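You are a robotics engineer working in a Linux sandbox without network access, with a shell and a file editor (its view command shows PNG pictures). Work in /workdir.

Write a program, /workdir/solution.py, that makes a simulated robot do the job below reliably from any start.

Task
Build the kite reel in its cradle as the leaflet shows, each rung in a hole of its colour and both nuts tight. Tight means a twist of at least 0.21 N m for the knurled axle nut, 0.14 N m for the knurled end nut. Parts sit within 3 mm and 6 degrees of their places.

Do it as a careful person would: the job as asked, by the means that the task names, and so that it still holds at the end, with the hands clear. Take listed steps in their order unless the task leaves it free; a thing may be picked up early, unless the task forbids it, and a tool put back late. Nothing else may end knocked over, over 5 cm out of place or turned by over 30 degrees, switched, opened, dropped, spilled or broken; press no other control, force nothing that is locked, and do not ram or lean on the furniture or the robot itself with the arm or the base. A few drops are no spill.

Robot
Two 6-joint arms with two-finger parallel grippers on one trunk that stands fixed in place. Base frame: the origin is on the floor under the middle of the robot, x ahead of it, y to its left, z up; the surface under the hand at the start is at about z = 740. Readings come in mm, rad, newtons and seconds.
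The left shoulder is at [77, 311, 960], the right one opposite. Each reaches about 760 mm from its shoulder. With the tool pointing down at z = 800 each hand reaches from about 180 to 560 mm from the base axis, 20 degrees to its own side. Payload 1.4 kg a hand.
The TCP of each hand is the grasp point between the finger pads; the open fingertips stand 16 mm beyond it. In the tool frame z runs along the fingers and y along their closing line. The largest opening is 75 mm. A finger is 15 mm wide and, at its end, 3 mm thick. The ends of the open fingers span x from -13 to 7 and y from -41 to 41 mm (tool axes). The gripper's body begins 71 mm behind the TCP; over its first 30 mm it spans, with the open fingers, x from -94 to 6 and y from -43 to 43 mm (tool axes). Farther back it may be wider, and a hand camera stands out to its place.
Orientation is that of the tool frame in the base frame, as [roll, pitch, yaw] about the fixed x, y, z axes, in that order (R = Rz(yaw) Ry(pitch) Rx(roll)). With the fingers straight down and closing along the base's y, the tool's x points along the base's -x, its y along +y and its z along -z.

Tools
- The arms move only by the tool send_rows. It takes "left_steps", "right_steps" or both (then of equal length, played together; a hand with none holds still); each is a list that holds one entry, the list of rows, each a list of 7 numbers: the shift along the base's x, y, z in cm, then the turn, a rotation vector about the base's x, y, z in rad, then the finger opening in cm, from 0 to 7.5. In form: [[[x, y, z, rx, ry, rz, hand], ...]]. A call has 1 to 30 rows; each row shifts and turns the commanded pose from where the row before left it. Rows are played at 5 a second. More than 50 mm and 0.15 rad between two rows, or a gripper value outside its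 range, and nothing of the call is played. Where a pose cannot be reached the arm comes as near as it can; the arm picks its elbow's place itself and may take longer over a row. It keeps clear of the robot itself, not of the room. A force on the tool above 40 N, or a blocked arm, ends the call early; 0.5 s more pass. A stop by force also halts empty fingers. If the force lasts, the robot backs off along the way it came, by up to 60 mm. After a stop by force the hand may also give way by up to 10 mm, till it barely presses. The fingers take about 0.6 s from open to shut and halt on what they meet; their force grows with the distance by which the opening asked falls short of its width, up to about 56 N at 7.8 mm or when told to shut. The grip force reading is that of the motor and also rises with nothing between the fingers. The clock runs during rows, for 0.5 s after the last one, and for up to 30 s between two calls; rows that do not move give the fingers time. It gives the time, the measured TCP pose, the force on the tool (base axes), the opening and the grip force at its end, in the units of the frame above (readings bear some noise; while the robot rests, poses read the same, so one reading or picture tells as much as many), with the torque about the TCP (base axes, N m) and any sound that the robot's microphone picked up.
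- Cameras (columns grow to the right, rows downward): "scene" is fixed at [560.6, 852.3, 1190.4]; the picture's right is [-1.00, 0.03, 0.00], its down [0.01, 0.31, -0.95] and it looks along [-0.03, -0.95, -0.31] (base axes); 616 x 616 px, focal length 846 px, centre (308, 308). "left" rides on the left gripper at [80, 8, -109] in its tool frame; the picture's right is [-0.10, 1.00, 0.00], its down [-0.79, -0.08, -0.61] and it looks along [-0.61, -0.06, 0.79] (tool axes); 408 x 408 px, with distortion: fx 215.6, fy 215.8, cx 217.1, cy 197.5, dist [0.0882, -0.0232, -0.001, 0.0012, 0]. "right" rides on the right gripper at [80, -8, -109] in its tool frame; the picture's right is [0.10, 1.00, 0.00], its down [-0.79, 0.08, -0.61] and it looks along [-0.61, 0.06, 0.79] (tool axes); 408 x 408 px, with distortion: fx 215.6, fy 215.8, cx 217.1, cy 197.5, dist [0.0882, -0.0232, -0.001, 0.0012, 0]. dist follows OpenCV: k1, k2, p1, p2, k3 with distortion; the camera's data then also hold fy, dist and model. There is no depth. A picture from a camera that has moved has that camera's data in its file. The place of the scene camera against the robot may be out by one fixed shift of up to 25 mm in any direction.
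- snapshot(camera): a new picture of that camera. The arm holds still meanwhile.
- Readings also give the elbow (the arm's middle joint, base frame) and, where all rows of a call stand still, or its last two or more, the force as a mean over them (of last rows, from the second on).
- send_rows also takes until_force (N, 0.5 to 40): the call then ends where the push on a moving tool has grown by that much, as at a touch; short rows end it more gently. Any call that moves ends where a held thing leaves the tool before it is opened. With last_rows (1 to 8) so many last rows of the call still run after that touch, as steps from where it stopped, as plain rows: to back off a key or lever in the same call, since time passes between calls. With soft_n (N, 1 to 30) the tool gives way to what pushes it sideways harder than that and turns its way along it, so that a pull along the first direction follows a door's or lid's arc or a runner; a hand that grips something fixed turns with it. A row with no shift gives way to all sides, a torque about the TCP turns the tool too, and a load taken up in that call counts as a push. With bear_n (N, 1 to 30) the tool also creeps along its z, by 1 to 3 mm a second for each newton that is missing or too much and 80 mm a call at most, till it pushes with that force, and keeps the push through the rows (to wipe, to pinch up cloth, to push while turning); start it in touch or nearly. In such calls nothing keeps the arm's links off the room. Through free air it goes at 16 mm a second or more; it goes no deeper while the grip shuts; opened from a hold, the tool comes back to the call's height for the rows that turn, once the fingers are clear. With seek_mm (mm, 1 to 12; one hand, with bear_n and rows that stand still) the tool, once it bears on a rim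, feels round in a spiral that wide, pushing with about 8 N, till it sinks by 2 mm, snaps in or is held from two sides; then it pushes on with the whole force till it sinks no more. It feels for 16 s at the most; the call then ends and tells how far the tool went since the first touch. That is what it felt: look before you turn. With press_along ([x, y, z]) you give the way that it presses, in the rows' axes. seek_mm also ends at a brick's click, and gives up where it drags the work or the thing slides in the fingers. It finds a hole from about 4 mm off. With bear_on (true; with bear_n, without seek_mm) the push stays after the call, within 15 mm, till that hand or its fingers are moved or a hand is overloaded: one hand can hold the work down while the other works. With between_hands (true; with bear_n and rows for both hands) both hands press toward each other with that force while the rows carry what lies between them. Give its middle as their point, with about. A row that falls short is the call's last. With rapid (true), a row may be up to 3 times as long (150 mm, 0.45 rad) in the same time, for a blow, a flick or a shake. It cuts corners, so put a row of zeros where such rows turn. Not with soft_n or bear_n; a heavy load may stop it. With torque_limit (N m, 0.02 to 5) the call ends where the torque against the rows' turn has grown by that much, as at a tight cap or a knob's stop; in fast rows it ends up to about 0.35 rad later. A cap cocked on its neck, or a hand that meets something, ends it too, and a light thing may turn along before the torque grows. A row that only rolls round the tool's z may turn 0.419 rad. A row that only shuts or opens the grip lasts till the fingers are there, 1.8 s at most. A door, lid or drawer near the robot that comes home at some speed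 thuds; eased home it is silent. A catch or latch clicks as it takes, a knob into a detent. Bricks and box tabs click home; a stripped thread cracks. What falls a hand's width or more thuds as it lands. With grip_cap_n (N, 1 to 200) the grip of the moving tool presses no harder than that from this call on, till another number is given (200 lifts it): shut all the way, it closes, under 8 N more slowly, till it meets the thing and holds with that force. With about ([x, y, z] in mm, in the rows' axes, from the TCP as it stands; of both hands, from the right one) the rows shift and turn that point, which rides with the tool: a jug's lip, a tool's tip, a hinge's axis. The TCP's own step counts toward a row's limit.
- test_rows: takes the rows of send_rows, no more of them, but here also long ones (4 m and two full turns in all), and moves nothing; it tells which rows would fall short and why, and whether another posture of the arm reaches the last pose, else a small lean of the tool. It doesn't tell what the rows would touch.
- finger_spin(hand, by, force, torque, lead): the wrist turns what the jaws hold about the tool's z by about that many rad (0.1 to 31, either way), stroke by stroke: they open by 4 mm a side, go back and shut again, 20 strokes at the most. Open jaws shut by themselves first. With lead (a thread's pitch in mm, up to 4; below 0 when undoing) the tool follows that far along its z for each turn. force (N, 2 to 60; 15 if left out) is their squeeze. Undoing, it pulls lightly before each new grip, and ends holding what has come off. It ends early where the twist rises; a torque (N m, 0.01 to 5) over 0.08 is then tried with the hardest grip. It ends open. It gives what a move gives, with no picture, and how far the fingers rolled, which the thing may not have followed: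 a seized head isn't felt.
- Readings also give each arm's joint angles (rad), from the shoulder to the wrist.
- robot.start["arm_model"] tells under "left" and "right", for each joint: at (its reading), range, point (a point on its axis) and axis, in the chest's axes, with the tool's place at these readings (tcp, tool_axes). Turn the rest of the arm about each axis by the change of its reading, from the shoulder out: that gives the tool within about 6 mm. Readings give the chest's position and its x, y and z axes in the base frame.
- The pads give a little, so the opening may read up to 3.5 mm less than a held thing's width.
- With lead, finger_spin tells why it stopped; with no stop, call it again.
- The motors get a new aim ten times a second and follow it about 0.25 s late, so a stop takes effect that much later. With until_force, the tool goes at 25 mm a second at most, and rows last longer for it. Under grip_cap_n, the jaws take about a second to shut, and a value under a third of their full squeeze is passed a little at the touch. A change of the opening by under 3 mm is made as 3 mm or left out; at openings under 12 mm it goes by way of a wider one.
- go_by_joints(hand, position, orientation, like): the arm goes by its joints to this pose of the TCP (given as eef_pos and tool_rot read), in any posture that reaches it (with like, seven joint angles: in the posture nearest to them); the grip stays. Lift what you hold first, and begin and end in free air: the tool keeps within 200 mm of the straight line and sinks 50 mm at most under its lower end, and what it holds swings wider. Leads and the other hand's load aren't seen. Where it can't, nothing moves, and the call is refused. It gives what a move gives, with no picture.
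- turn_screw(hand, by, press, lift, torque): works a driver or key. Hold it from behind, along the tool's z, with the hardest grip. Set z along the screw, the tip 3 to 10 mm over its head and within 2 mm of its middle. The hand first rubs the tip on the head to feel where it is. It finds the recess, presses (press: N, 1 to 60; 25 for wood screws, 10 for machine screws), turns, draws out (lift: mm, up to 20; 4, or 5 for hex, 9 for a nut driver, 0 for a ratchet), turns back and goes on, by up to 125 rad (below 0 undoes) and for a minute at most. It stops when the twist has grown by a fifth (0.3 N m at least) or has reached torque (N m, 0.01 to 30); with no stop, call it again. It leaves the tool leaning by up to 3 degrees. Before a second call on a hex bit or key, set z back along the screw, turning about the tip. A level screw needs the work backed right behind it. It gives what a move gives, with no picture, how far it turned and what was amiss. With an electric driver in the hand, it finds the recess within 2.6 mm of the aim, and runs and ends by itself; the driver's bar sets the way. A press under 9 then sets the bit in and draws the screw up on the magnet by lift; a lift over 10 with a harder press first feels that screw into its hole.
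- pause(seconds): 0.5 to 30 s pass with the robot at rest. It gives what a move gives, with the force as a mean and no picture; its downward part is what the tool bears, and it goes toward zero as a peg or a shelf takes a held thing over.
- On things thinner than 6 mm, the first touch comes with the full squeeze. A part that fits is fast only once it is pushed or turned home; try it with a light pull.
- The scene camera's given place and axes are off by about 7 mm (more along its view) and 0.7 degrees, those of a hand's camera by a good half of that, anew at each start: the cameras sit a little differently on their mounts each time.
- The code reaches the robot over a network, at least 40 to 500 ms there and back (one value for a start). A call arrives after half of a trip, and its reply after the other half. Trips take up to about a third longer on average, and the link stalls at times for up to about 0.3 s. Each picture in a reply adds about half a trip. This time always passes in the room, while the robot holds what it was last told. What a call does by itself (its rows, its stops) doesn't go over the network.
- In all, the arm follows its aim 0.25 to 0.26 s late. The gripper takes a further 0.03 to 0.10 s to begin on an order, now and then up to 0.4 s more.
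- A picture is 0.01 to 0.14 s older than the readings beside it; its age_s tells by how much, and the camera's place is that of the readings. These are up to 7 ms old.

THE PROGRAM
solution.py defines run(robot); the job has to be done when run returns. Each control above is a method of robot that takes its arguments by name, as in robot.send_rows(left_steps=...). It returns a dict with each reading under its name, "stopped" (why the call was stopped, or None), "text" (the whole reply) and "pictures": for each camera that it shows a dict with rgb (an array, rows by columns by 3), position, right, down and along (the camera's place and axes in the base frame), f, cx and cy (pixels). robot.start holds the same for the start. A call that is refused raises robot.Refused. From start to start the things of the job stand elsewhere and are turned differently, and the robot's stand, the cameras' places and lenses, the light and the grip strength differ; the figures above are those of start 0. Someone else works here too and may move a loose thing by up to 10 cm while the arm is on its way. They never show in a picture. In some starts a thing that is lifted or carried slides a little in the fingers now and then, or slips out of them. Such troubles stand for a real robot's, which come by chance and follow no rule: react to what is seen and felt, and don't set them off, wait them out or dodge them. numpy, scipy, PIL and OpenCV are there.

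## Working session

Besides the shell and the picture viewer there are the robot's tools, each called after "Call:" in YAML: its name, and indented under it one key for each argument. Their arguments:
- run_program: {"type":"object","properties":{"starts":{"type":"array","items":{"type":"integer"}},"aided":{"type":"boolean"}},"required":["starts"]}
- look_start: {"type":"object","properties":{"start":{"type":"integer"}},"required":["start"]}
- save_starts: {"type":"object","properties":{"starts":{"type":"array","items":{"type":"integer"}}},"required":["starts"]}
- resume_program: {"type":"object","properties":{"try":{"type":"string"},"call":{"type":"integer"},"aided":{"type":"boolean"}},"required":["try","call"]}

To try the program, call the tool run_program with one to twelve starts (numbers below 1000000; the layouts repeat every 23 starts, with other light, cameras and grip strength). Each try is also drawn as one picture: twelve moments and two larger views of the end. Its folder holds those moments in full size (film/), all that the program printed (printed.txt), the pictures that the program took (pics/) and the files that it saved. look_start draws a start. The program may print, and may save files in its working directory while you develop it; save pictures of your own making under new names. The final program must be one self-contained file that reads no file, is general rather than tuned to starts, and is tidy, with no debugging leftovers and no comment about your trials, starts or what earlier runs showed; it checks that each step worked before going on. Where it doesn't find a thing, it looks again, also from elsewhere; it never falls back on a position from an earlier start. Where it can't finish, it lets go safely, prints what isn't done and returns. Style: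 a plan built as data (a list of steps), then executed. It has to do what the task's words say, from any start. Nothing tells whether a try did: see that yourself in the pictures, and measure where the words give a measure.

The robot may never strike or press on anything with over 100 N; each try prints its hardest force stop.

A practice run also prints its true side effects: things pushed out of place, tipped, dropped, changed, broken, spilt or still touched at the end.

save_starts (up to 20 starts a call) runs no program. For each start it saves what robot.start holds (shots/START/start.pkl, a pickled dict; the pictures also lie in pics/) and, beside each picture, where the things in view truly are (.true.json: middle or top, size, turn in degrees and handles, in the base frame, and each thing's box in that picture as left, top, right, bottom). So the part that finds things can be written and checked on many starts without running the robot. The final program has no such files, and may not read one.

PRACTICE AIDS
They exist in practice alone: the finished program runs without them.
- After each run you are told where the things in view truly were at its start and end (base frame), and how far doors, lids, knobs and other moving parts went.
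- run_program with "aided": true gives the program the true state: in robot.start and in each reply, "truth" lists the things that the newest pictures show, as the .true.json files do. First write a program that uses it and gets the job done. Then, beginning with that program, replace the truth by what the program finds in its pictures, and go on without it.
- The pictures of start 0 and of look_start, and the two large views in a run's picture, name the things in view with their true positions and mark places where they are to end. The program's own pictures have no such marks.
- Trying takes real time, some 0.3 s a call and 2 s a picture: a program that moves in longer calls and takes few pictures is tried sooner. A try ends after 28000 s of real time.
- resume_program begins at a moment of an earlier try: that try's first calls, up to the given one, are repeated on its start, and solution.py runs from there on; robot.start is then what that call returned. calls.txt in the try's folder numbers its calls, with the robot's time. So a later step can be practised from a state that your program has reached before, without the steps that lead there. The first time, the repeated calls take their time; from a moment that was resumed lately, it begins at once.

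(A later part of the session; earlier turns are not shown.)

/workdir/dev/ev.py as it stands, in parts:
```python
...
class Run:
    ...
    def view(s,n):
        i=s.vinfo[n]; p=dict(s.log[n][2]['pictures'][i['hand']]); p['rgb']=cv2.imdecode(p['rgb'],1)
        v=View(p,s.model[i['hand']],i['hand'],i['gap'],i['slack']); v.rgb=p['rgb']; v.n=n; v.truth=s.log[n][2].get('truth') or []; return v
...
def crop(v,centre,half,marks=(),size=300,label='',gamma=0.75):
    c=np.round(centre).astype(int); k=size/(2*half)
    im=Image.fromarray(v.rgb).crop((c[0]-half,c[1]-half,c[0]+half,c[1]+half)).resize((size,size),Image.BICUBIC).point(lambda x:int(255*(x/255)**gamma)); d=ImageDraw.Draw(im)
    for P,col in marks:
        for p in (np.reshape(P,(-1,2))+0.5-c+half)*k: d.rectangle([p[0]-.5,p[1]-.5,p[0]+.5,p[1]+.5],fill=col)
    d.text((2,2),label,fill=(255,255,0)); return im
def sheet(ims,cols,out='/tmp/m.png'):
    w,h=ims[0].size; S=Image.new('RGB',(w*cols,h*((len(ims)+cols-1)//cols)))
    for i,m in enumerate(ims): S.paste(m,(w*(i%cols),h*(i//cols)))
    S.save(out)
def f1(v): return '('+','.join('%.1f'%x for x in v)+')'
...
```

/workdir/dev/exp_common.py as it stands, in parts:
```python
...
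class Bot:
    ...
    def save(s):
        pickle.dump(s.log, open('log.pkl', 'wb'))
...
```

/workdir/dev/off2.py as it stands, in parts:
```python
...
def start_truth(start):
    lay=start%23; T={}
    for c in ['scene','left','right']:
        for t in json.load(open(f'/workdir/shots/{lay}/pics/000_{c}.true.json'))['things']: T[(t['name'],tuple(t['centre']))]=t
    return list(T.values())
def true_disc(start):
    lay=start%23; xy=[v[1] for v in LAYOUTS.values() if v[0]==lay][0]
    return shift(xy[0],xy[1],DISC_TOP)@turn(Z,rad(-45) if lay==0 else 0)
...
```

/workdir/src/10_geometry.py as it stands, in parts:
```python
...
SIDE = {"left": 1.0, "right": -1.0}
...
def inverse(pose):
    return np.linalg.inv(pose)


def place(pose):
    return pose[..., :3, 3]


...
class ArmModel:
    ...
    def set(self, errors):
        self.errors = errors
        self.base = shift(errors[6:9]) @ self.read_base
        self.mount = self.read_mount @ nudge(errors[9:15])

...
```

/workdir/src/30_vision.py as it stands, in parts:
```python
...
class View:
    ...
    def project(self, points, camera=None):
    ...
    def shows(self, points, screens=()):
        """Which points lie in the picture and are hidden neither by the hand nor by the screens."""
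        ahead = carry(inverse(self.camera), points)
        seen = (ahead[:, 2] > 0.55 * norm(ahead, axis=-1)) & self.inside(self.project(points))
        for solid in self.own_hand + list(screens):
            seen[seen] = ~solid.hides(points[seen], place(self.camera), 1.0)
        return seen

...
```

```bash
cd /workdir; cat dev/harness.py dev/ev.py dev/brief.py dev/fake.py tools/ed.py tools/build.sh; nproc
```

```text
# ---- dev harness (not part of the final program) ----
import pickle as _pk, time as _tm, traceback as _tb, os as _os, json as _js, sys as _sys, copy as _cp, functools as _ft
_EV = []; _CK = {}; _R = [None]
class _Rec:
    def __init__(s, robot, n=0):
        s._r = robot; s.start = robot.start; s.Refused = robot.Refused; s.log = {n: ('start', {}, s.strip(robot.start))}; s.n = n
    def strip(s, rep):
        d = {k: v for k, v in rep.items() if k != 'text' or rep.get('stopped') or 'icrophone' in v or 'ound' in v}
        if 'pictures' in d: d['pictures'] = {c: dict(p, rgb=cv2.imencode('.png', np.asarray(p['rgb']))[1]) for c, p in d['pictures'].items()}
        return d
    def __getattr__(s, name):
        if name.startswith('__'): raise AttributeError(name)
        def call(**kw):
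            rep = getattr(s._r, name)(**kw); s.n += 1
            s.log[s.n] = (name, kw, s.strip(rep))
            if 'text' in s.log[s.n][2]: _ev('text', text=rep['text'])
            return rep
        return call
def _ev(what, **kw): _EV.append(dict(kw, what=what, n=_R[0].n))
def _name(drums):
    return 'rings' if drums is RINGS else 'axle' if drums is AXLE else next((k.name for k in KIT if k.drums is drums), '?')
def _wrap(owner, name, after):
    f = owner[name] if isinstance(owner, dict) else getattr(owner, name)
    @_ft.wraps(f)
    def g(*a, **k):
        n0 = _R[0].n if _R[0] else 0
        try: r = f(*a, **k)
        except Exception as e:
            _ev('raise', fn=name, text=repr(e), n0=n0); raise
        after(r, n0, *a, **k); return r
    if isinstance(owner, dict): owner[name] = g
    else: setattr(owner, name, g)
def _looked(v, n0, arm): v.n = _R[0].n; _ev('view', hand=arm.hand, gap=v.gap, slack=v.slack)
_wrap(Arm, 'look', _looked)
_fit = fit_poses
def fit_poses(views, subjects, slide=6, anchored=True):
    before = [s.pose for s in subjects]; _fit(views, subjects, slide, anchored)
    if _sys._getframe(1).f_code.co_name != 'examine': _ev('fit', fn=_sys._getframe(1).f_code.co_name, views=[v.n for v in views], slide=slide, subjects=[
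        dict(name=_name(s.drums), before=b, pose=s.pose, spread=s.spread, support=s.support, score=agreement(s), screens=[(x.corners.astype('f4'), x.faces.astype('f4')) for x in s.screens]) for s, b in zip(subjects, before)])
_G = globals()
_wrap(_G, 'lower', lambda r, n0, arm, goal, snags: _ev('lower', left=r, n0=n0, goal=goal, snags=snags, hand=arm.hand))
_wrap(_G, 'work_in', lambda r, n0, *a: _ev('work_in', left=r))
_wrap(_G, 'take', lambda r, n0, shop, c: _ev('take', n0=n0, hand=c.arm.hand, name=c.part.kind.name, gap=c.arm.gap, grasp=c.arm.grasp, cost=c.cost, pose=c.part.pose, grip=c.grip))
_wrap(_G, 'sits', lambda r, n0, *a, **k: _ev('sits', ok=r))
_wrap(_G, 'is_home', lambda r, n0, *a: _ev('home', ok=r))
_wrap(_G, 'tighten', lambda r, n0, *a: _ev('tighten', ok=r, n0=n0))
_wrap(_G, 'watch', lambda r, n0, *a: _ev('watch', n0=n0))
_wrap(_G, 'put', lambda r, n0, *a: _ev('put', n0=n0))
_wrap(_G, 'set_down', lambda r, n0, *a: _ev('set_down', n0=n0))
_wrap(Workshop, 'take_stock', lambda r, n0, shop: _ev('stock', n0=n0, parts=[(p.kind.name, p.pose, p.fitted) for p in shop.parts], missing=[k.name for k in shop.missing()]))
def _state(shop):
    return dict(disc=shop.disc, bench=vars(shop.bench), parts=[(p.kind.name, p.pose, p.fitted) for p in shop.parts],
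                arms={a.hand: dict(errors=a.model.errors, wood=a.model.wood, mount=a.model.read_mount, slack=a.slack, opening=a.opening) for a in shop.arms})
def _restore(robot, st):
    shop = Workshop.__new__(Workshop); shop.arms = []; shop.views = []; shop.disc = st['disc']
    shop.bench = BenchMap.__new__(BenchMap); vars(shop.bench).update(st['bench'])
    shop.parts = [Part({k.name: k for k in KIT}[n], p, fitted=f) for n, p, f in st['parts']]
    for h in ('right', 'left'):
        a = Arm.__new__(Arm); d = st['arms'][h]; a.robot, a.hand, a.model, a.load, a.grasp, a.slack, a.opening = robot, h, ArmModel(h), None, None, d['slack'], d['opening']
        a.model.read_mount, a.model.wood = d['mount'], d['wood']; a.model.set(d['errors']); a.note(robot.start); a.sync(); shop.arms.append(a)
    return shop
_carry_out = carry_out; _CFG = {}; _PLAN = []
class _Stop(Exception): pass
def carry_out(shop, step):
    _PLAN[:] = _PLAN or [str(s) for s in make_plan(shop.disc)]; k = _PLAN.index(str(step))
    _CK[k] = (_R[0].n, _state(shop)); _ev('step', k=k, name=str(step))
    if k >= _CFG.get('until', 99): raise _Stop()
    if k in _CFG.get('skip', ()): return
    if _CFG.get('once'): 
        try: return step.do(shop)
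        except Trouble as e: print('TROUBLE', step, e); raise _Stop()
    return _carry_out(shop, step)
_run = run
def run(robot):
    _CFG.update(_js.load(open('/workdir/dev/cfg.json'))); t = _tm.process_time()
    try:
        if 'resume' in _CFG:
            n, st = _pk.load(open('/workdir/runs/%s/ckpt.pkl' % _CFG['resume'], 'rb'))[_CFG['from']]
            _R[0] = rec = _Rec(robot, n); shop = _restore(rec, st); _PLAN[:] = map(str, make_plan(_pk.load(open('/workdir/runs/%s/ckpt.pkl' % _CFG['resume'], 'rb'))[0][1]['disc']))
            if 'exec' in _CFG: exec(open(_CFG['exec']).read(), dict(_G, shop=shop, robot=rec))
            for step in make_plan(_pk.load(open('/workdir/runs/%s/ckpt.pkl' % _CFG['resume'], 'rb'))[0][1]['disc'])[_CFG['from']:]: carry_out(shop, step)
        else:
            _R[0] = rec = _Rec(robot); _run(rec)
    except _Stop: pass
    except Exception: print(_tb.format_exc()[-900:])
    print('calls', rec.n, 'cpu %.0f' % (_tm.process_time() - t), 'last step', max(_CK, default=None))
    _pk.dump(rec.log, open('log.pkl', 'wb')); _pk.dump(_EV, open('ev.pkl', 'wb')); _pk.dump(_CK, open('ckpt.pkl', 'wb'))
import glob,pickle,sys,time,os,json
for f in sorted(glob.glob('/workdir/src/[0-9]*.py')): exec(compile(open(f).read(),f,'exec'))
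np.set_printoptions(linewidth=220,suppress=True,precision=1)
from PIL import Image, ImageDraw
exec(open('/workdir/dev/layouts.py').read())
KN={k.name:k for k in KIT}
TN={'knurled axle nut':'axle nut','knurled end nut':'end nut'}
class Fake:
    def __init__(s,start): s.start=start
class Run:
    def __init__(s,name):
        d=glob.glob(f'/workdir/runs/{name}*')[0]; s.name=os.path.basename(d); s.start=int(s.name.split('start')[1].split('_')[0])
        s.log=pickle.load(open(d+'/log.pkl','rb')); s.ev=pickle.load(open(d+'/ev.pkl','rb')); s.ck=pickle.load(open(d+'/ckpt.pkl','rb'))
        s.st=s.ck[min(s.ck)][1]; s.disc=s.st['disc']; s.model={}
        for h,a in s.st['arms'].items():
            m=s.model[h]=ArmModel(h); m.read_mount,m.wood=a['mount'],a['wood']; m.set(a['errors'])
        s.vinfo={e['n']:e for e in s.ev if e['what']=='view'}
        lay=s.start%23; xy=[v[1] for v in LAYOUTS.values() if v[0]==lay][0]
        t=shift(xy[0],xy[1],DISC_TOP)@turn(Z,rad(-45) if lay==0 else 0); t=t@turn(Z,np.round(rotation_between(t,s.disc)[2]/(np.pi/2))*np.pi/2)
        s.G=s.disc@inverse(t)
    def view(s,n):
        i=s.vinfo[n]; p=dict(s.log[n][2]['pictures'][i['hand']]); p['rgb']=cv2.imdecode(p['rgb'],1)
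        v=View(p,s.model[i['hand']],i['hand'],i['gap'],i['slack']); v.rgb=p['rgb']; v.n=n; v.truth=s.log[n][2].get('truth') or []; return v
    def truth(s,ns,name,near):
        T=[t for n in ns for t in s.log[n][2].get('truth') or [] if TN.get(t['name'],t['name'])==name]
        if not T: return None
        t=min(T,key=lambda t:norm(carry(s.G,np.array([t['centre']],float))[0]-near)); return dict(t,at=carry(s.G,np.array([t['centre']],float))[0])
    def subjects(s,e,after=False):
        return [Subject({'rings':RINGS,'axle':AXLE}.get(u['name']) or KN[u['name']].drums,u['pose' if after else 'before'],u['spread'],[Solid(c,f.astype(float)) for c,f in u['screens']]) for u in e['subjects']]
    def tool(s,n,h):
        while h+'_eef_pos' not in s.log[n][2]: n-=1
        r=s.log[n][2]; T=shift(r[h+'_eef_pos']); T[:3,:3]=Rotation.from_euler('xyz',r[h+'_tool_rot']).as_matrix(); m=s.model[h]; return m.tool(m.true_joints(T))
    def crops(s,e,half=60,size=300,subjects=None):
        S=subjects or s.subjects(e,True); ims=[]
        for n in e['views']:
            v=s.view(n); marks=[(v.project(carry(u.pose,Trace(v,u.drums,u.pose,[*u.screens,*(b for o in S if o is not u for b in o.solids)]).points)),c) for u,c in zip(S,[(255,0,255),(0,255,255)])]
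            ims.append(crop(v,v.project(place(S[0].pose)-[0,0,10]),half,marks,size,'%s %d'%(s.name[9:],n)))
        return ims
def crop(v,centre,half,marks=(),size=300,label='',gamma=0.75):
    c=np.round(centre).astype(int); k=size/(2*half)
    im=Image.fromarray(v.rgb).crop((c[0]-half,c[1]-half,c[0]+half,c[1]+half)).resize((size,size),Image.BICUBIC).point(lambda x:int(255*(x/255)**gamma)); d=ImageDraw.Draw(im)
    for P,col in marks:
        for p in (np.reshape(P,(-1,2))+0.5-c+half)*k: d.rectangle([p[0]-.5,p[1]-.5,p[0]+.5,p[1]+.5],fill=col)
    d.text((2,2),label,fill=(255,255,0)); return im
def sheet(ims,cols,out='/tmp/m.png'):
    w,h=ims[0].size; S=Image.new('RGB',(w*cols,h*((len(ims)+cols-1)//cols)))
    for i,m in enumerate(ims): S.paste(m,(w*(i%cols),h*(i//cols)))
    S.save(out)
def f1(v): return '('+','.join('%.1f'%x for x in v)+')'
def show(r,k0=0,k1=99,detail=True):
    k=-1; line=''
    for e in r.ev:
        w=e['what']
        if w=='step':
            k=e['k']
            if line: print(line)
            line='%d@%d %s:'%(k,e['n'],e['name'].replace('fit the ','')) if k0<=k<=k1 else ''
        if not k0<=k<=k1: continue
        if w=='fit':
            u=e['subjects'][0]; t=r.truth(e['views'],u['name'],place(u['pose']))
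            if e['fn'] in('line_up','locate_load'):
                m=e['subjects'][1]; loc=place(inverse(m['pose'])@u['pose']@shift(0,0,-KN[u['name']].height/2))[:2]
                tgt=HOLES[norm(HOLES[:,:2]-loc,axis=1).argmin(),:2] if m['name']=='rings' else 0
                line+=' L%.2f/%.2f m%.1f t%.0f'%(u['score'],m['score'],norm(loc-tgt),np.degrees(tilt_of(u['pose'])))+('/%d'%t['tilt'] if t else '')+(' e'+f1(place(u['pose'])-t['at']) if t and detail else '')
            else: line+=' %s%.2f'%(e['fn'][0].upper(),u['score'])+(f1(place(u['pose'])-t['at']) if t and detail else '')+(' dz%.1f t%.0f'%(u['pose'][2,3]-u['before'][2,3],np.degrees(tilt_of(u['pose']))) if e['fn']=='sits' else '')
        elif w=='take': line+=' |%s gap%.1f|'%(e['hand'][0],e['gap'])
        elif w=='lower': line+=' v%.1f'%e['left']
        elif w=='home': line+=' HOME' if e['ok'] else ' nothome'
        elif w=='sits': line+='' if e['ok'] else ' NOTSIT'
        elif w=='work_in': line+=' W%.1f'%e['left']
        elif w=='raise': line+=' !!%s@%d:%s'%(e['fn'],e['n'],e['text'][:70])
        elif w=='text': line+=' TEXT@%d[%s]'%(e['n'],' '.join(l for l in e['text'].split('\n') if 'ound' in l or 'icrophone' in l or 'stopped' in l)[:110])
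        elif w=='stock': line+=' STOCK@%d%s'%(e['n'],e['missing'])
        elif w in('set_down','drag'): line+=' %s@%d'%(w.upper(),e['n'])
    if line: print(line)
if __name__=='__main__':
    a=sys.argv; show(Run(a[1]),int(a[2]) if len(a)>2 else 0,int(a[3]) if len(a)>3 else 99,len(a)<=4)
__name__='x'; exec(open('/workdir/dev/ev.py').read())
def brief(name):
    r=Run(name); out=[]
    for e in r.ev:
        w=e['what']
        if w=='step': out.append(' %d:'%e['k']); looks=set()
        elif not out: continue
        elif w=='take': out.append(e['hand'][0])
        elif w=='fit' and e['fn']=='locate_load' and e['views'][0] not in looks: looks.add(e['views'][0]); out.append('.')
        elif w=='lower' and e['left']>1.1: out.append('%d'%round(e['left'])+',')
        elif w=='home': out.append('' if e['ok'] else 'X')
        elif w=='sits': out.append('' if e['ok'] else '[NOSIT]')
        elif w=='raise': out.append('[%s@%d]'%(e['fn'],e['n']))
        elif w=='stock': out.append('[stock]')
    print(name[4:],'L%d'%(r.start%23),''.join(out))
for pat in sys.argv[1:]:
    for d in sorted(glob.glob('/workdir/runs/%s*/ev.pkl'%pat)): brief(d.split('/')[-2])
# ideal robot without pictures: runs the handling code's control flow offline
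__name__='x'; exec(open('/workdir/dev/ev.py').read())
H=open('/workdir/dev/harness.py').read(); exec(H[H.index('def _restore'):H.index('_carry_out = carry_out')])
class Bot:
    Refused=ValueError
    def __init__(s,rep):
        s.start=rep; s.P={}; s.gap={}; s.t=0; s.n=0; s.width=None; s.sweeps=0
        for h in SIDE:
            T=shift(rep[h+'_eef_pos']); T[:3,:3]=Rotation.from_euler('xyz',rep[h+'_tool_rot']).as_matrix(); s.P[h]=T; s.gap[h]=rep[h+'_finger_gap']
    def send_rows(s,**k):
        stopped=None
        for h in SIDE:
            rows=k.get(h+'_steps',[[]])[0]; assert len(rows)<=30
            for r in rows:
                assert norm(r[:3])<=5 and norm(r[3:6])<=0.15 and 0<=r[6]<=7.5,r
                s.P[h][:3,3]+=10*np.array(r[:3]); s.P[h][:3,:3]=Rotation.from_rotvec(r[3:6]).as_matrix()@s.P[h][:3,:3]; s.gap[h]=r[6]*10 or s.width or 0
            s.t+=0.2*len(rows)
        s.t+=0.8; s.n+=1
        if 'torque_limit' in k:
            s.sweeps+=1; stopped='torque' if s.sweeps%24 in(22,23) else None
        d=dict(stopped=stopped)
        for h in SIDE: d.update({h+'_eef_pos':place(s.P[h]).tolist(),h+'_tool_rot':Rotation.from_matrix(s.P[h][:3,:3]).as_euler('xyz'),h+'_finger_gap':s.gap[h],h+'_finger_force':0,h+'_moment':[0,0,0]})
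        return d
class V:
    own_hand=[]
def look(arm): bot.pics+=1; return V()
Arm.look=look
def fit_poses(views,subjects,slide=6,anchored=True):
    for s in subjects: s.support=np.array([[100,0.8]]*len(views))
_take=take
def take(shop,c):
    bot.width=c.part.kind.width; _take(shop,c)
_let=let_go
def let_go(arm,pose): bot.width=None; return _let(arm,pose)
_tighten=tighten
def tighten(shop,nut,th):
    bot.width=nut.kind.width; bot.sweeps=0; r=_tighten(shop,nut,th); bot.width=None; return r
def dry(name,steps=None):
    global bot
    r=Run(name); n,st=r.ck[0]
    while 'left_eef_pos' not in r.log[n][2]: n-=1
    bot=Bot(r.log[n][2]); bot.pics=0; shop=_restore(bot,st); out=[]
    for k,step in enumerate(make_plan(shop.disc)):
        t,n=bot.t,bot.n
        try: step.do(shop); out.append('%d:%.0fs/%d'%(k,bot.t-t,bot.n-n))
        except Trouble as e:
            out.append('%d:!%s'%(k,e))
            for a in shop.arms: a.load=None
            if isinstance(step,Fit):
                p=next(p for p in shop.parts if p.kind is step.kind and not p.fitted); p.fitted=True; p.pose=step.seat(shop.disc).pose
    print(name,r.start%23,' '.join(out),'total %.0f s %d calls %d pics'%(bot.t,bot.n,bot.pics)); return shop
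if len(sys.argv)>1:
    for name in sys.argv[1:]: dry(name)
def sub(f,a,b):
    s=open(f).read(); assert s.count(a)==1,(f,a,s.count(a)); open(f,'w').write(s.replace(a,b))
def cut(f,a,b,new):
    s=open(f).read(); i=s.index(a); j=s.index(b,i) if b else len(s); open(f,'w').write(s[:i]+new+s[j:])
#!/bin/sh
cd /workdir; cat src/[0-9]*.py > solution.py
for f in "$@"; do cat dev/$f.py >> solution.py; done
python -m pyflakes solution.py 2>/dev/null | grep -v 'imported but\|redefinition' ; python -c "compile(open('solution.py').read(),'s','exec')"; wc -l solution.py
2
```

```bash
cd /workdir; ls runs | tail -60 | tr '\n' ' '; ls dev; ls shots/2 shots/2/pics; cat shots/2/pics/*scene.true.json | head -c 3000
```

```text
003_start7 004_start7 005_start30 005_start7 006_start7 007_start0 007_start11 007_start14 007_start17 007_start20 007_start33 007_start6 008_start7 009_start7 010_start7 011_start7 012_start7 013_start7 014_start7 015_start7 016_start7 017_start7 018_start7 019_start7 020_start23 020_start24 020_start25 020_start26 020_start27 020_start28 020_start29 020_start31 020_start32 020_start34 020_start36 020_start37 021_start31 021_start35 022_start31 023_start31 024_start39 024_start41 024_start44 024_start46 024_start47 024_start49 024_start51 024_start53 024_start56 024_start58 024_start59 024_start61 brief.py
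cam.py
cfg.json
e1.py
e2.py
e3.py
e4.py
e5.py
e6.py
e7.py
e8.py
ev.py
exp_common.py
fake.py
fit0.py
fit1.py
fit2.py
fit3.py
fitfinger.py
harness.py
kin.py
layouts.py
lib.py
mech.py
off.py
off2.py
r1.py
truecradle.pkl
truecradle.py
x1.py
shots/2:
pics
start.pkl

shots/2/pics:
000_left.json
000_left.png
000_left.true.json
000_right.json
000_right.png
000_right.true.json
000_scene.json
000_scene.png
000_scene.true.json
{"time_s": 0.0, "things": [{"name": "red rung", "centre": [511.0, 163.0, 782.0], "size": [14.0, 14.0, 67.0], "yaw": -116.0, "tilt": 0, "foot_top_z": [748.0, 815.0], "box": [256, 273, 265, 306]}, {"name": "green rung", "centre": [493.0, 125.0, 782.0], "size": [14.0, 14.0, 67.0], "yaw": -116.0, "tilt": 0, "foot_top_z": [748.0, 815.0], "box": [253, 283, 262, 316]}, {"name": "red rung", "centre": [456.0, 50.0, 782.0], "size": [14.0, 14.0, 67.0], "yaw": -116.0, "tilt": 0, "foot_top_z": [748.0, 815.0], "box": [245, 305, 255, 340]}, {"name": "green rung", "centre": [518.0, 66.0, 782.0], "size": [14.0, 14.0, 67.0], "yaw": -116.0, "tilt": 0, "foot_top_z": [748.0, 815.0], "box": [278, 295, 287, 329]}, {"name": "red rung", "centre": [536.0, 104.0, 782.0], "size": [14.0, 14.0, 67.0], "yaw": -116.0, "tilt": 0, "foot_top_z": [748.0, 815.0], "box": [281, 284, 289, 318]}, {"name": "green rung", "centre": [475.0, 87.0, 782.0], "size": [14.0, 14.0, 67.0], "yaw": -116.0, "tilt": 0, "foot_top_z": [748.0, 815.0], "box": [249, 294, 258, 328]}, {"name": "red rung", "centre": [499.0, 29.0, 782.0], "size": [14.0, 14.0, 67.0], "yaw": -116.0, "tilt": 0, "foot_top_z": [748.0, 815.0], "box": [275, 306, 284, 342]}, {"name": "green rung", "centre": [555.0, 142.0, 782.0], "size": [14.0, 14.0, 67.0], "yaw": -116.0, "tilt": 0, "foot_top_z": [748.0, 815.0], "box": [284, 274, 292, 307]}, {"name":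 "top cheek", "centre": [694.0, -330.0, 752.0], "size": [150.0, 150.0, 23.0], "yaw": -103.0, "tilt": 0, "foot_top_z": [740.0, 763.0], "box": [448, 410, 563, 481]}, {"name": "hub tube", "centre": [617.0, 225.0, 765.0], "size": [21.0, 21.0, 50.0], "yaw": -86.0, "tilt": 0, "foot_top_z": [740.0, 790.0], "box": [299, 263, 311, 292]}, {"name": "steel washer", "centre": [510.0, -257.0, 757.0], "size": [27.0, 27.0, 4.0], "yaw": -81.0, "tilt": 0, "foot_top_z": [755.0, 759.0], "box": [347, 427, 368, 441]}, {"name": "finger guard", "centre": [753.0, 61.0, 757.0], "size": [51.0, 51.0, 5.0], "yaw": -82.0, "tilt": 0, "foot_top_z": [755.0, 760.0], "box": [395, 299, 425, 315]}, {"name": "rubber sleeve", "centre": [750.0, -96.0, 775.0], "size": [27.0, 27.0, 70.0], "yaw": 3.0, "tilt": 0, "foot_top_z": [740.0, 810.0], "box": [444, 315, 466, 362]}, {"name": "nylon washer", "centre": [526.0, -356.0, 757.0], "size": [21.0, 21.0, 4.0], "yaw": -81.0, "tilt": 0, "foot_top_z": [755.0, 759.0], "box": [392, 468, 410, 481]}, {"name": "knurled axle nut", "centre": [452.0, -87.0, 747.0], "size": [29.0, 29.0, 14.0], "yaw": 14.0, "tilt": 0, "foot_top_z": [740.0, 754.0], "box": [265, 376, 285, 393]}, {"name": "knurled end nut", "centre": [478.0, -172.0, 749.0], "size": [27.0, 27.0, 19.0], "yaw": -62.0, "tilt": 0, "foot_top_z": [740.0, 759.0], "box": [302, 402, 322, 421]}]}
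```

```bash
cd /workdir; cat dev/layouts.py | head -40; cat /tmp/p.py; cat /tmp/o.py; cat dev/off2.py
```

```text
LAYOUTS={(408, -342): (0, [510, -85]), (729, -206): (1, [620, 0]), (694, -330): (2, [620, -100]), (644, -226): (3, [570, 0]), (637, -147): (4, [570, 50]), (637, -239): (5, [570, -50]), (673, -378): (6, [570, -150]), (681, -154): (7, [570, 50]), (666, -171): (8, [570, 50]), (646, -274): (9, [570, -50]), (707, -251): (10, [620, 0]), (709, -192): (11, [620, 50]), (681, -274): (12, [570, 0]), (684, -212): (13, [570, 0]), (695, -236): (14, [620, 0]), (757, -238): (15, [620, 0]), (680, -191): (16, [570, 50]), (704, -313): (17, [620, -100]), (700, -305): (18, [620, -100]), (642, -232): (19, [570, 0]), (680, -216): (20, [620, 0]), (658, -314): (21, [570, -100]), (690, -195): (22, [570, 50])}
exec(open('/workdir/dev/off2.py').read())
def stock(run):
    w=load(run); f='/tmp/stock_%s.pkl'%run
    w.bench=BenchMap(w.views,w.disc)
    if os.path.exists(f): w.parts=[Part({k.name:k for k in KIT}[n],p) for n,p in pickle.load(open(f,'rb'))]
    else:
        w.find_parts(list(KIT)); pickle.dump([(p.kind.name,p.pose) for p in w.parts],open(f,'wb'))
    return w
if __name__=='__main__':
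  for run in RUNS[int(sys.argv[1]):int(sys.argv[2])]:
    w=stock(run); out=[]; t0=time.time()
    for st in make_plan(w.disc):
        if isinstance(st,Fit):
            parts=[p for p in w.parts if p.kind is st.kind and not p.fitted]; seat=st.seat(w.disc)
            c=choose(w,parts,seat,w.arms); p=c.part or parts[0]
            if c.arm: 
                T=p.pose@c.grip; out.append('%s:%s%.0f/%.0f'%(st.kind.name[:2],c.arm.hand[0].upper(),c.cost,180-np.degrees(tilt_of(T))))
            else: out.append(st.kind.name[:2]+':NONE')
            p.pose=seat.pose; p.fitted=True
        else:
            a,S=choose_strokes(w,p,st.travel); out.append('[%s%d]'%(a.hand[0].upper(),5*len(S)-5))
    print(run[9:],'%.0fs'%(time.time()-t0),' '.join(out),flush=True)
exec(open('/workdir/dev/off2.py').read())
ims=[]
for run in RUNS:
    w=load(run); t0=time.time()
    M=BenchMap(w.views,w.disc); t1=time.time()
    a=np.zeros(M.ours.shape+(3,),np.uint8); a[...,1]=np.clip(M.room*4,0,200); a[M.ours>0]=(255,255,255); a[M.theirs>0]=(255,0,0); a[M.cradle]=(0,0,255)
    parts=[]; out=[]
    for kind,count in [(CHEEK,1),(GUARD,1),(SLEEVE,1),(RUNGS['red'],4),(RUNGS['green'],4),(AXLE_NUT,1),(END_NUT,1),(HUB,1),(NYLON,1),(STEEL,1)]:
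        screens=[s for p in parts for s in p.solids()]+[Drum(75,-45,0,None).solid.at(w.disc)]
        f=find(kind,count,w.views,lambda s:M.wanted(s) and all(norm((s-place(p.pose))[:2])>p.kind.radius+0.5*kind.radius for p in parts),screens)
        parts+=[p for _,p in f]
        T=[t for t in w.truth if K[t['name']] is kind]
        e=[min(norm(t['at']-place(p.pose)) for t in T) for _,p in f]
        out.append('%s %s%s e%.1f%s'%(kind.name[:3],'' if len(f)==count else 'MISS',' '.join('%.2f'%s for s,_ in f[-1:]),max(e+[0]),''.join(' T%d/%d'%(np.degrees(tilt_of(p.pose)),T[0]['tilt']) for _,p in f if tilt_of(p.pose)>0.01 or T[0]['tilt'])))
    for p in parts:
        r,c=((place(p.pose)-GRID[0,0])[:2]/CELL).round().astype(int); cv2.circle(a,(c,r),int(p.kind.radius/CELL),(255,0,255),1)
    print(run[4:],'%.0f %.0f'%(t1-t0,time.time()-t1),len(M.points(np.zeros((1,3)))),' | '.join(out),flush=True)
    ims.append(Image.fromarray(a[::-1,::-1]))
sheet(ims,4)
import glob,pickle,sys,time,os
for f in sorted(glob.glob('/workdir/src/[0-9]*.py')): exec(compile(open(f).read(),f,'exec'))
exec(open('/workdir/dev/layouts.py').read())
np.set_printoptions(linewidth=200,suppress=True,precision=2)
from PIL import Image, ImageDraw
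import json
class Fake:
    def __init__(s,start): s.start=start
def start_truth(start):
    lay=start%23; T={}
    for c in ['scene','left','right']:
        for t in json.load(open(f'/workdir/shots/{lay}/pics/000_{c}.true.json'))['things']: T[(t['name'],tuple(t['centre']))]=t
    return list(T.values())
def true_disc(start):
    lay=start%23; xy=[v[1] for v in LAYOUTS.values() if v[0]==lay][0]
    return shift(xy[0],xy[1],DISC_TOP)@turn(Z,rad(-45) if lay==0 else 0)
def load(run,upto=None):
    """workshop with calibrated arms and all views, and the transform true frame -> own frame"""
    L=pickle.load(open(f'/workdir/runs/{run}/log.pkl','rb')); E=pickle.load(open(f'/workdir/runs/{run}/extra.pkl','rb'))
    w=Workshop(Fake(L[0][2])); w.disc=E['disc']; A={a.hand:a for a in w.arms}; w.log=L; w.start=int(run.split('start')[1])
    old=len(E['errors']['left'])==17; f='/tmp/recal_%s.pkl'%run
    if old and os.path.exists(f): E=pickle.load(open(f,'rb')); old=False; w.disc=E['disc']
    if not old:
        for h in A: A[h].model.set(E['errors'][h])
    for n,(name,kw,r) in enumerate(L[1:upto],1):
        if name=='snapshot':
            h=kw['camera']; v=View(r['pictures'][h],A[h].model,h,A[h].gap,E['slack'][n] if 'slack' in E else A[h].slack); v.rgb=r['pictures'][h]['rgb']; v.n=n; v.truth=r.get('truth'); w.views.append(v)
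        elif 'left_eef_pos' in r:
            for a in w.arms:
                a.note(r)
                if a.hand+'_steps' in kw:
                    d=np.array(kw[a.hand+'_steps'][0]); T0=a.read.copy()
                    for row in d[::-1]:
                        T0[:3,3]-=row[:3]*10; T0[:3,:3]=Rotation.from_rotvec(-row[3:6]).as_matrix()@T0[:3,:3]; dq=(a.model.true_joints(a.read)-a.model.true_joints(T0))[0]
                        if abs(dq)>0.004: a.slack=np.r_[-SWING_BACKLASH*np.sign(dq),np.zeros(5)]; break
    if old:
        for a in w.arms:
            V=[v for v in w.views if v.hand==a.hand]; tips=[(v,*sight_fingers(v)) for v in V if v.gap>20]; rings=[(v,p) for v in V[:-3] if v.gap<20 and (p:=w.ring_pixels(v)) is not None]
            w.disc,off=calibrate(a.model,w.disc,rings,tips,a is w.arms[0])
        for v in w.views: v.locate()
        pickle.dump(dict(disc=w.disc,errors={h:A[h].model.errors for h in A}),open(f,'wb'))
    for h in A:
        if 'wood' in E: A[h].model.wood=E['wood'][h]; continue
        P=carry(w.disc,circle(30)); A[h].model.wood=np.median(np.vstack([lookup(v.colour,v.project(P)) for v in w.views if v.hand==h and v.shows(P).all()]),axis=0)
    d=true_disc(w.start); d=d@turn(Z,np.round(rotation_between(d,w.disc)[2]/(np.pi/2))*np.pi/2)
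    w.G=w.disc@inverse(d); w.truth=start_truth(w.start)
    for t in w.truth: t['at']=carry(w.G,np.array([t['centre']],float))[0]
    return w
def crop(v,centre,half,marks=(),size=300,label='',gamma=0.75):
    c=np.round(centre).astype(int); k=size/(2*half)
    im=Image.fromarray(v.rgb).crop((c[0]-half,c[1]-half,c[0]+half,c[1]+half)).resize((size,size),Image.BICUBIC).point(lambda x:int(255*(x/255)**gamma)); d=ImageDraw.Draw(im)
    for P,col in marks:
        for p in (np.reshape(P,(-1,2))+0.5-c+half)*k: d.rectangle([p[0]-.6,p[1]-.6,p[0]+.6,p[1]+.6],fill=col)
    d.text((2,2),label,fill=(255,255,0)); return im
def sheet(ims,cols,out='/tmp/m.png'):
    w,h=ims[0].size; S=Image.new('RGB',(w*cols,h*((len(ims)+cols-1)//cols)))
    for i,m in enumerate(ims): S.paste(m,(w*(i%cols),h*(i//cols)))
    S.save(out)
RUNS=['020_start%d'%s for s in (23,24,25,26,27,28,29,31,32,34,36,37)]+['019_start7']
K={'red rung':RUNGS['red'],'green rung':RUNGS['green'],'top cheek':CHEEK,'hub tube':HUB,'steel washer':STEEL,'nylon washer':NYLON,'finger guard':GUARD,'rubber sleeve':SLEEVE,'knurled axle nut':AXLE_NUT,'knurled end nut':END_NUT}
```

```bash
cd /workdir; cat > /tmp/lay.py <<'E'
exec(open('/workdir/dev/off2.py').read())
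for lay in range(23):
    T=start_truth(lay); d=place(true_disc(lay)); out=[]
    seen=set()
    for t in T:
        if 'rung' in t['name'] or t['name'] in seen: continue
        seen.add(t['name'])
        c=np.array(t['centre']); r=[norm(c[:2]-[60,s*300]) for s in(-1,1)]
        out.append('%s(%d,%d,%d)%s%d%s'%(t['name'].split()[-2][:3] if 'nut' in t['name'] or 'washer' in t['name'] else t['name'].split()[-1][:3],*c[:2],c[2]-740,'RL'[int(np.argmin(r))],min(r),' T%d'%t['tilt'] if t['tilt'] else ''))
    R=np.array([t['centre'] for t in T if 'rung' in t['name']]).mean(0)
    print(lay,d[:2].astype(int),'rack',R[:2].astype(int),' '.join(out))
E
python /tmp/lay.py
```

```text
0 [510 -85] rack [558 161] che(408,-342,12)R350 tub(687,111,25)L654 ste(362,-144,17)R339 gua(706,-87,17)R680 sle(543,-237,35)R487 nyl(287,-209,17)R244 axl(414,19,7)L451 end(426,-178,9)R385
1 [620   0] rack [517 206] che(729,-206,12)R675 tub(522,349,25)L464 ste(559,-148,17)R521 gua(702,149,17)L659 sle(622,340,35)L563 nyl(531,-244,17)R474 axl(741,-347,7)R682 end(452,-10,9)R487
2 [ 620 -100] rack [505  95] che(694,-330,12)R634 tub(617,225,25)L562 ste(510,-257,17)R452 gua(753,61,17)L733 sle(750,-96,35)R719 nyl(526,-356,17)R469 axl(452,-87,7)R446 end(478,-172,9)R437
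3 [570   0] rack [506 212] che(644,-226,12)R588 tub(579,343,25)L520 ste(462,-168,17)R423 gua(686,147,17)L644 sle(401,278,35)L341 nyl(471,-267,17)R412 axl(706,36,7)L697 end(434,-43,9)R453
4 [570  50] rack [447 249] che(637,-147,12)R596 tub(702,28,25)L697 ste(432,-111,17)R417 gua(703,226,17)L647 sle(386,391,35)L338 nyl(434,-211,17)R384 axl(748,-43,7)R734 end(515,-265,9)R456
5 [570 -50] rack [498 158] che(637,-239,12)R580 tub(721,182,25)L671 ste(427,-212,17)R377 gua(625,96,17)L600 sle(701,271,35)L641 nyl(417,-311,17)R357 axl(461,-82,7)R456 end(526,-353,9)R469
6 [ 570 -150] rack [496  97] che(673,-378,12)R617 tub(700,-16,25)R700 ste(489,-286,17)R429 gua(632,39,17)L628 sle(422,-197,35)R376 nyl(495,-386,17)R443 axl(451,-331,12)R392 T40 end(398,-265,9)R339
7 [570  50] rack [464 286] che(681,-154,12)R637 tub(712,125,25)L675 ste(481,-115,17)R459 gua(625,255,17)L566 sle(758,342,35)L699 nyl(477,-215,17)R425 axl(561,-264,7)R502 end(377,-191,9)R335
8 [570  50] rack [470 291] che(666,-171,12)R619 tub(748,316,25)L688 ste(404,-106,17)R394 gua(648,209,17)L595 sle(731,130,35)L692 nyl(413,-205,17)R365 axl(410,78,7)L414 end(502,-112,9)R480
9 [570 -50] rack [516 165] che(646,-274,12)R586 tub(396,273,25)L337 ste(487,-208,17)R436 gua(626,121,17)L593 sle(802,204,35)L748 nyl(489,-308,17)R429 axl(408,-125,7)R389 end(506,-374,17)R452
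10 [620   0] rack [509 204] che(707,-251,12)R648 tub(768,139,25)L726 ste(550,-153,17)R511 gua(653,154,17)L610 sle(615,344,35)L556 nyl(546,-253,17)R488 axl(453,-213,7)R402 end(575,-289,17)R515
11 [620  50] rack [549 293] che(709,-192,12)R657 tub(721,265,33)L661 ste(526,-82,17)R514 gua(740,197,17)L687 sle(471,93,35)L460 nyl(502,-179,17)R458 axl(749,-50,7)R732 end(468,-136,15)R439 T25
12 [570   0] rack [479 251] che(681,-274,12)R621 tub(572,163,25)L530 ste(436,-127,17)R413 gua(661,187,17)L611 sle(582,306,35)L522 nyl(472,-220,17)R419 axl(392,-12,7)R439 end(455,84,9)L450
13 [570   0] rack [504 260] che(684,-212,12)R630 tub(725,129,25)L686 ste(514,-166,17)R473 gua(647,202,17)L595 sle(737,77,35)L712 nyl(501,-265,17)R442 axl(421,-36,7)R447 end(389,-163,9)R356
14 [620   0] rack [503 203] che(695,-236,12)R638 tub(663,344,25)L604 ste(483,-121,17)R459 gua(771,157,17)L725 sle(745,-107,35)R711 nyl(500,-219,17)R447 axl(595,-119,7)R564 end(540,-293,15)R480 T28
15 [620   0] rack [536 231] che(757,-238,12)R699 tub(432,203,25)L384 ste(512,-134,17)R481 gua(667,156,17)L623 sle(663,337,35)L604 nyl(489,-231,17)R434 axl(449,-5,7)R488 end(606,-215,9)R552
16 [570  50] rack [514 297] che(680,-191,12)R629 tub(727,159,25)L681 ste(513,-97,17)R496 gua(626,216,17)L572 sle(425,318,35)L365 nyl(521,-197,17)R472 axl(405,26,7)L440 end(417,-163,9)R382
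17 [ 620 -100] rack [515 124] che(704,-313,12)R644 tub(625,91,25)L602 ste(509,-265,17)R450 gua(751,50,17)L734 sle(622,26,35)L625 nyl(492,-364,17)R436 axl(764,-73,7)R739 end(466,-179,9)R423
18 [ 620 -100] rack [504 112] che(700,-305,12)R640 tub(762,197,25)L709 ste(470,-157,17)R434 gua(679,62,17)L663 sle(622,239,35)L565 nyl(473,-257,17)R415 axl(430,-19,7)R464 end(546,-247,9)R488
19 [570   0] rack [484 259] che(642,-232,12)R585 tub(731,274,25)L671 ste(485,-145,17)R452 gua(640,166,17)L595 sle(698,19,35)L697 nyl(485,-245,17)R428 axl(438,-64,7)R445 end(438,-151,14)R406 T21
20 [620   0] rack [555 209] che(680,-216,12)R625 tub(669,213,25)L615 ste(544,-128,17)R513 gua(795,166,17)L747 sle(467,165,35)L428 nyl(533,-227,17)R478 axl(454,-242,7)R398 end(500,-304,15)R440 T26
21 [ 570 -100] rack [501 115] che(658,-314,12)R598 tub(729,-115,25)R694 ste(486,-257,17)R428 gua(638,67,17)L623 sle(725,185,35)L674 nyl(483,-357,17)R426 axl(423,-107,7)R411 end(541,-210,9)R489
22 [570  50] rack [450 269] che(690,-195,12)R638 tub(730,134,25)L690 ste(500,-89,17)R487 gua(623,267,17)L563 sle(709,337,35)L650 nyl(499,-189,17)R452 axl(618,-76,7)R601 end(412,-196,9)R367
```

```bash
cd /workdir; cat > /tmp/s.py <<'E'
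from PIL import Image, ImageDraw
L=[2,4,6,14,17,11]
S=Image.new('RGB',(1680,1000))
for i,l in enumerate(L):
    im=Image.open(f'/workdir/shots/{l}/pics/000_scene.png').convert('RGB').crop((120,200,616,560)).resize((560,406),Image.LANCZOS)
    ImageDraw.Draw(im).text((3,3),str(l),fill=(255,255,0)); S.paste(im,(560*(i%3),410*(i//3)))
S.crop((0,0,1680,820)).save('/tmp/m.png')
E
python /tmp/s.py
```

```text
(no output)
```

View /tmp/m.png

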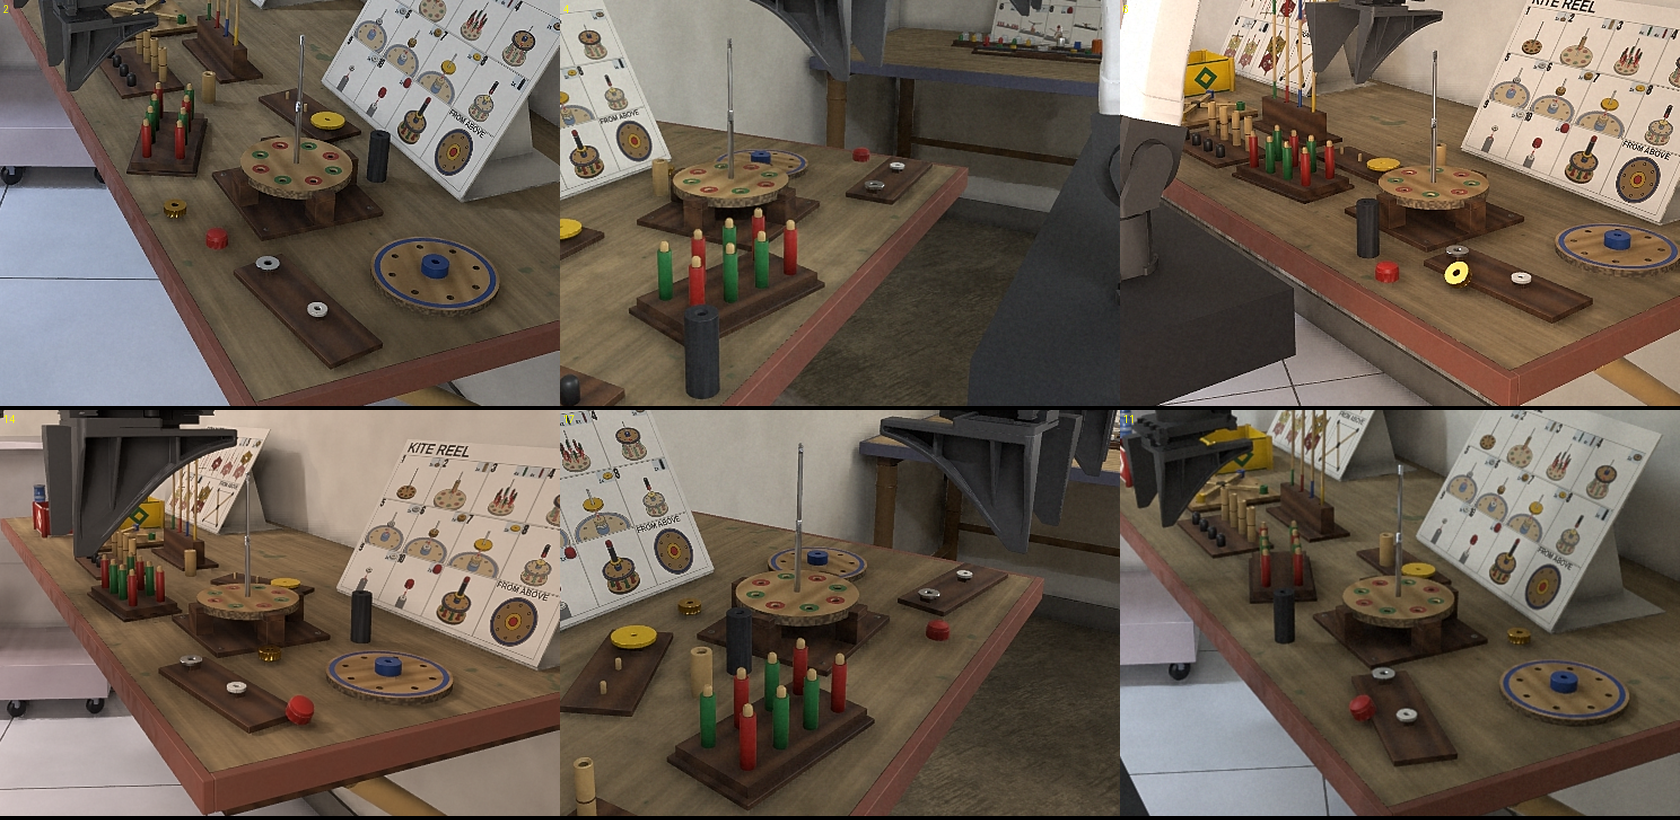

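```bash
cd /workdir; cat > /tmp/b.py <<'E'
__name__='x'; exec(open('/workdir/dev/ev.py').read())
for d in sorted(glob.glob('/workdir/runs/02[14]*/ev.pkl')):
    r=Run(d.split('/')[-2]); G=inverse(r.G)
    print(r.name,r.start%23,[f1(place(G@r.model[h].base)-[60,300*SIDE[h],960]) for h in('right','left')],[np.degrees(r.model[h].errors[:6]).round(1) for h in('right','left')])
r=Run('024_start51')
st=r.ck[0][1]; ims=[]
for name,k in(('finger guard',13),('steel washer',10)):
    P=[p for n,p,f in st['parts'] if n==name][0]
    n0=r.ck[k][0]; V=[n for n in r.vinfo if n>n0][:2]
    for n in V: v=r.view(n); ims.append(crop(v,v.project(place(P)),70,size=400,label=str(n)))
    later=[r.view(n) for n in r.vinfo if n>n0+10]
    later=[v for v in later if v.shows(place(P)[None]).all()]; later.sort(key=lambda v:norm(place(v.camera)-place(P)))
    for v in later[:2]: ims.append(crop(v,v.project(place(P)),35,size=400,label=str(v.n)))
sheet(ims,4)
E
python /tmp/b.py
```

```text
021_start31 8 ['(1.7,1.9,-0.5)', '(-7.9,-0.8,0.7)'] [array([ 0. , -0.4, -0.3,  0.5,  1.4, -1.9]), array([-0.3, -0.7, -0.2, -1.6, -0.4, -1.4])]
021_start35 12 ['(4.6,1.5,-0.7)', '(11.7,0.1,-6.0)'] [array([-0. , -0.5,  0.1,  1. ,  0.6,  0.5]), array([ 0.5, -0.3, -0.9,  3.9,  0.3, -1.6])]
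024_start39 16 ['(0.1,-2.1,0.2)', '(-12.0,-0.9,2.6)'] [array([ 0. , -0.7, -0. ,  0.1, -0.9,  0.8]), array([ 0.3, -0.7, -0.1, -2.5,  0.2,  2. ])]
024_start41 18 ['(9.8,-3.9,0.1)', '(11.4,-2.1,-3.9)'] [array([-0. , -0.7,  0.3,  2. , -0.9,  2.5]), array([ 0. , -0.2, -1.3,  4.4, -0.4,  4.7])]
024_start44 21 ['(11.7,-1.1,0.6)', '(3.1,-4.0,0.1)'] [array([-0. , -0.3,  0. ,  2.9,  0.8,  1.2]), array([-0.6, -0.3, -0.8,  1.7, -2. ,  2.2])]
024_start46 0 ['(20.9,4.5,-3.6)', '(0.0,0.4,3.0)'] [array([ 0. , -1.1,  0.7,  4.2,  1.4, -3.7]), array([ 0. , -0.1, -0.3,  0.3,  0.3, -1.3])]
024_start49 3 ['(5.0,-3.5,-1.6)', '(4.6,-1.0,-3.4)'] [array([-0. , -0.4, -0.3,  1.5, -0.9,  4.3]), array([ 0.8, -0.8, -0.3,  1.5,  0.7,  0.6])]
024_start51 5 ['(-0.7,5.7,0.1)', '(-5.4,-2.6,0.6)'] [array([ 0. , -0.6, -0. , -0.2,  2.5, -2.1]), array([-0.6, -0.2, -0.5, -0.7, -1.2,  1. ])]
024_start53 7 ['(-4.0,-2.0,0.1)', '(14.6,-2.5,-5.9)'] [array([-0. , -0.2, -0.3, -0.9,  0.2,  4.1]), array([ 0.3, -0.3, -1. ,  4.5, -0.4,  1.2])]
024_start58 12 ['(3.4,2.0,1.3)', '(10.5,0.9,-3.2)'] [array([-0. , -0.6,  0.4,  0.7,  0.7,  0.4]), array([ 0.5, -0.4, -0.7,  3.5,  0.4, -1. ])]
024_start59 13 ['(11.9,-0.4,-3.0)', '(-2.8,-7.2,-0.9)'] [array([-0. , -0.4, -0.3,  3.1, -0. ,  0.5]), array([ 0.4, -0.3, -0.6,  0.4, -1.5,  2.6])]
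024_start61 15 ['(18.2,-5.7,-5.2)', '(9.4,-3.8,-4.0)'] [array([-0. , -0.3, -0.7,  5.1, -2.1,  0.9]), array([ 0.5, -0.2, -1. ,  3.1, -0.7,  4. ])]
```

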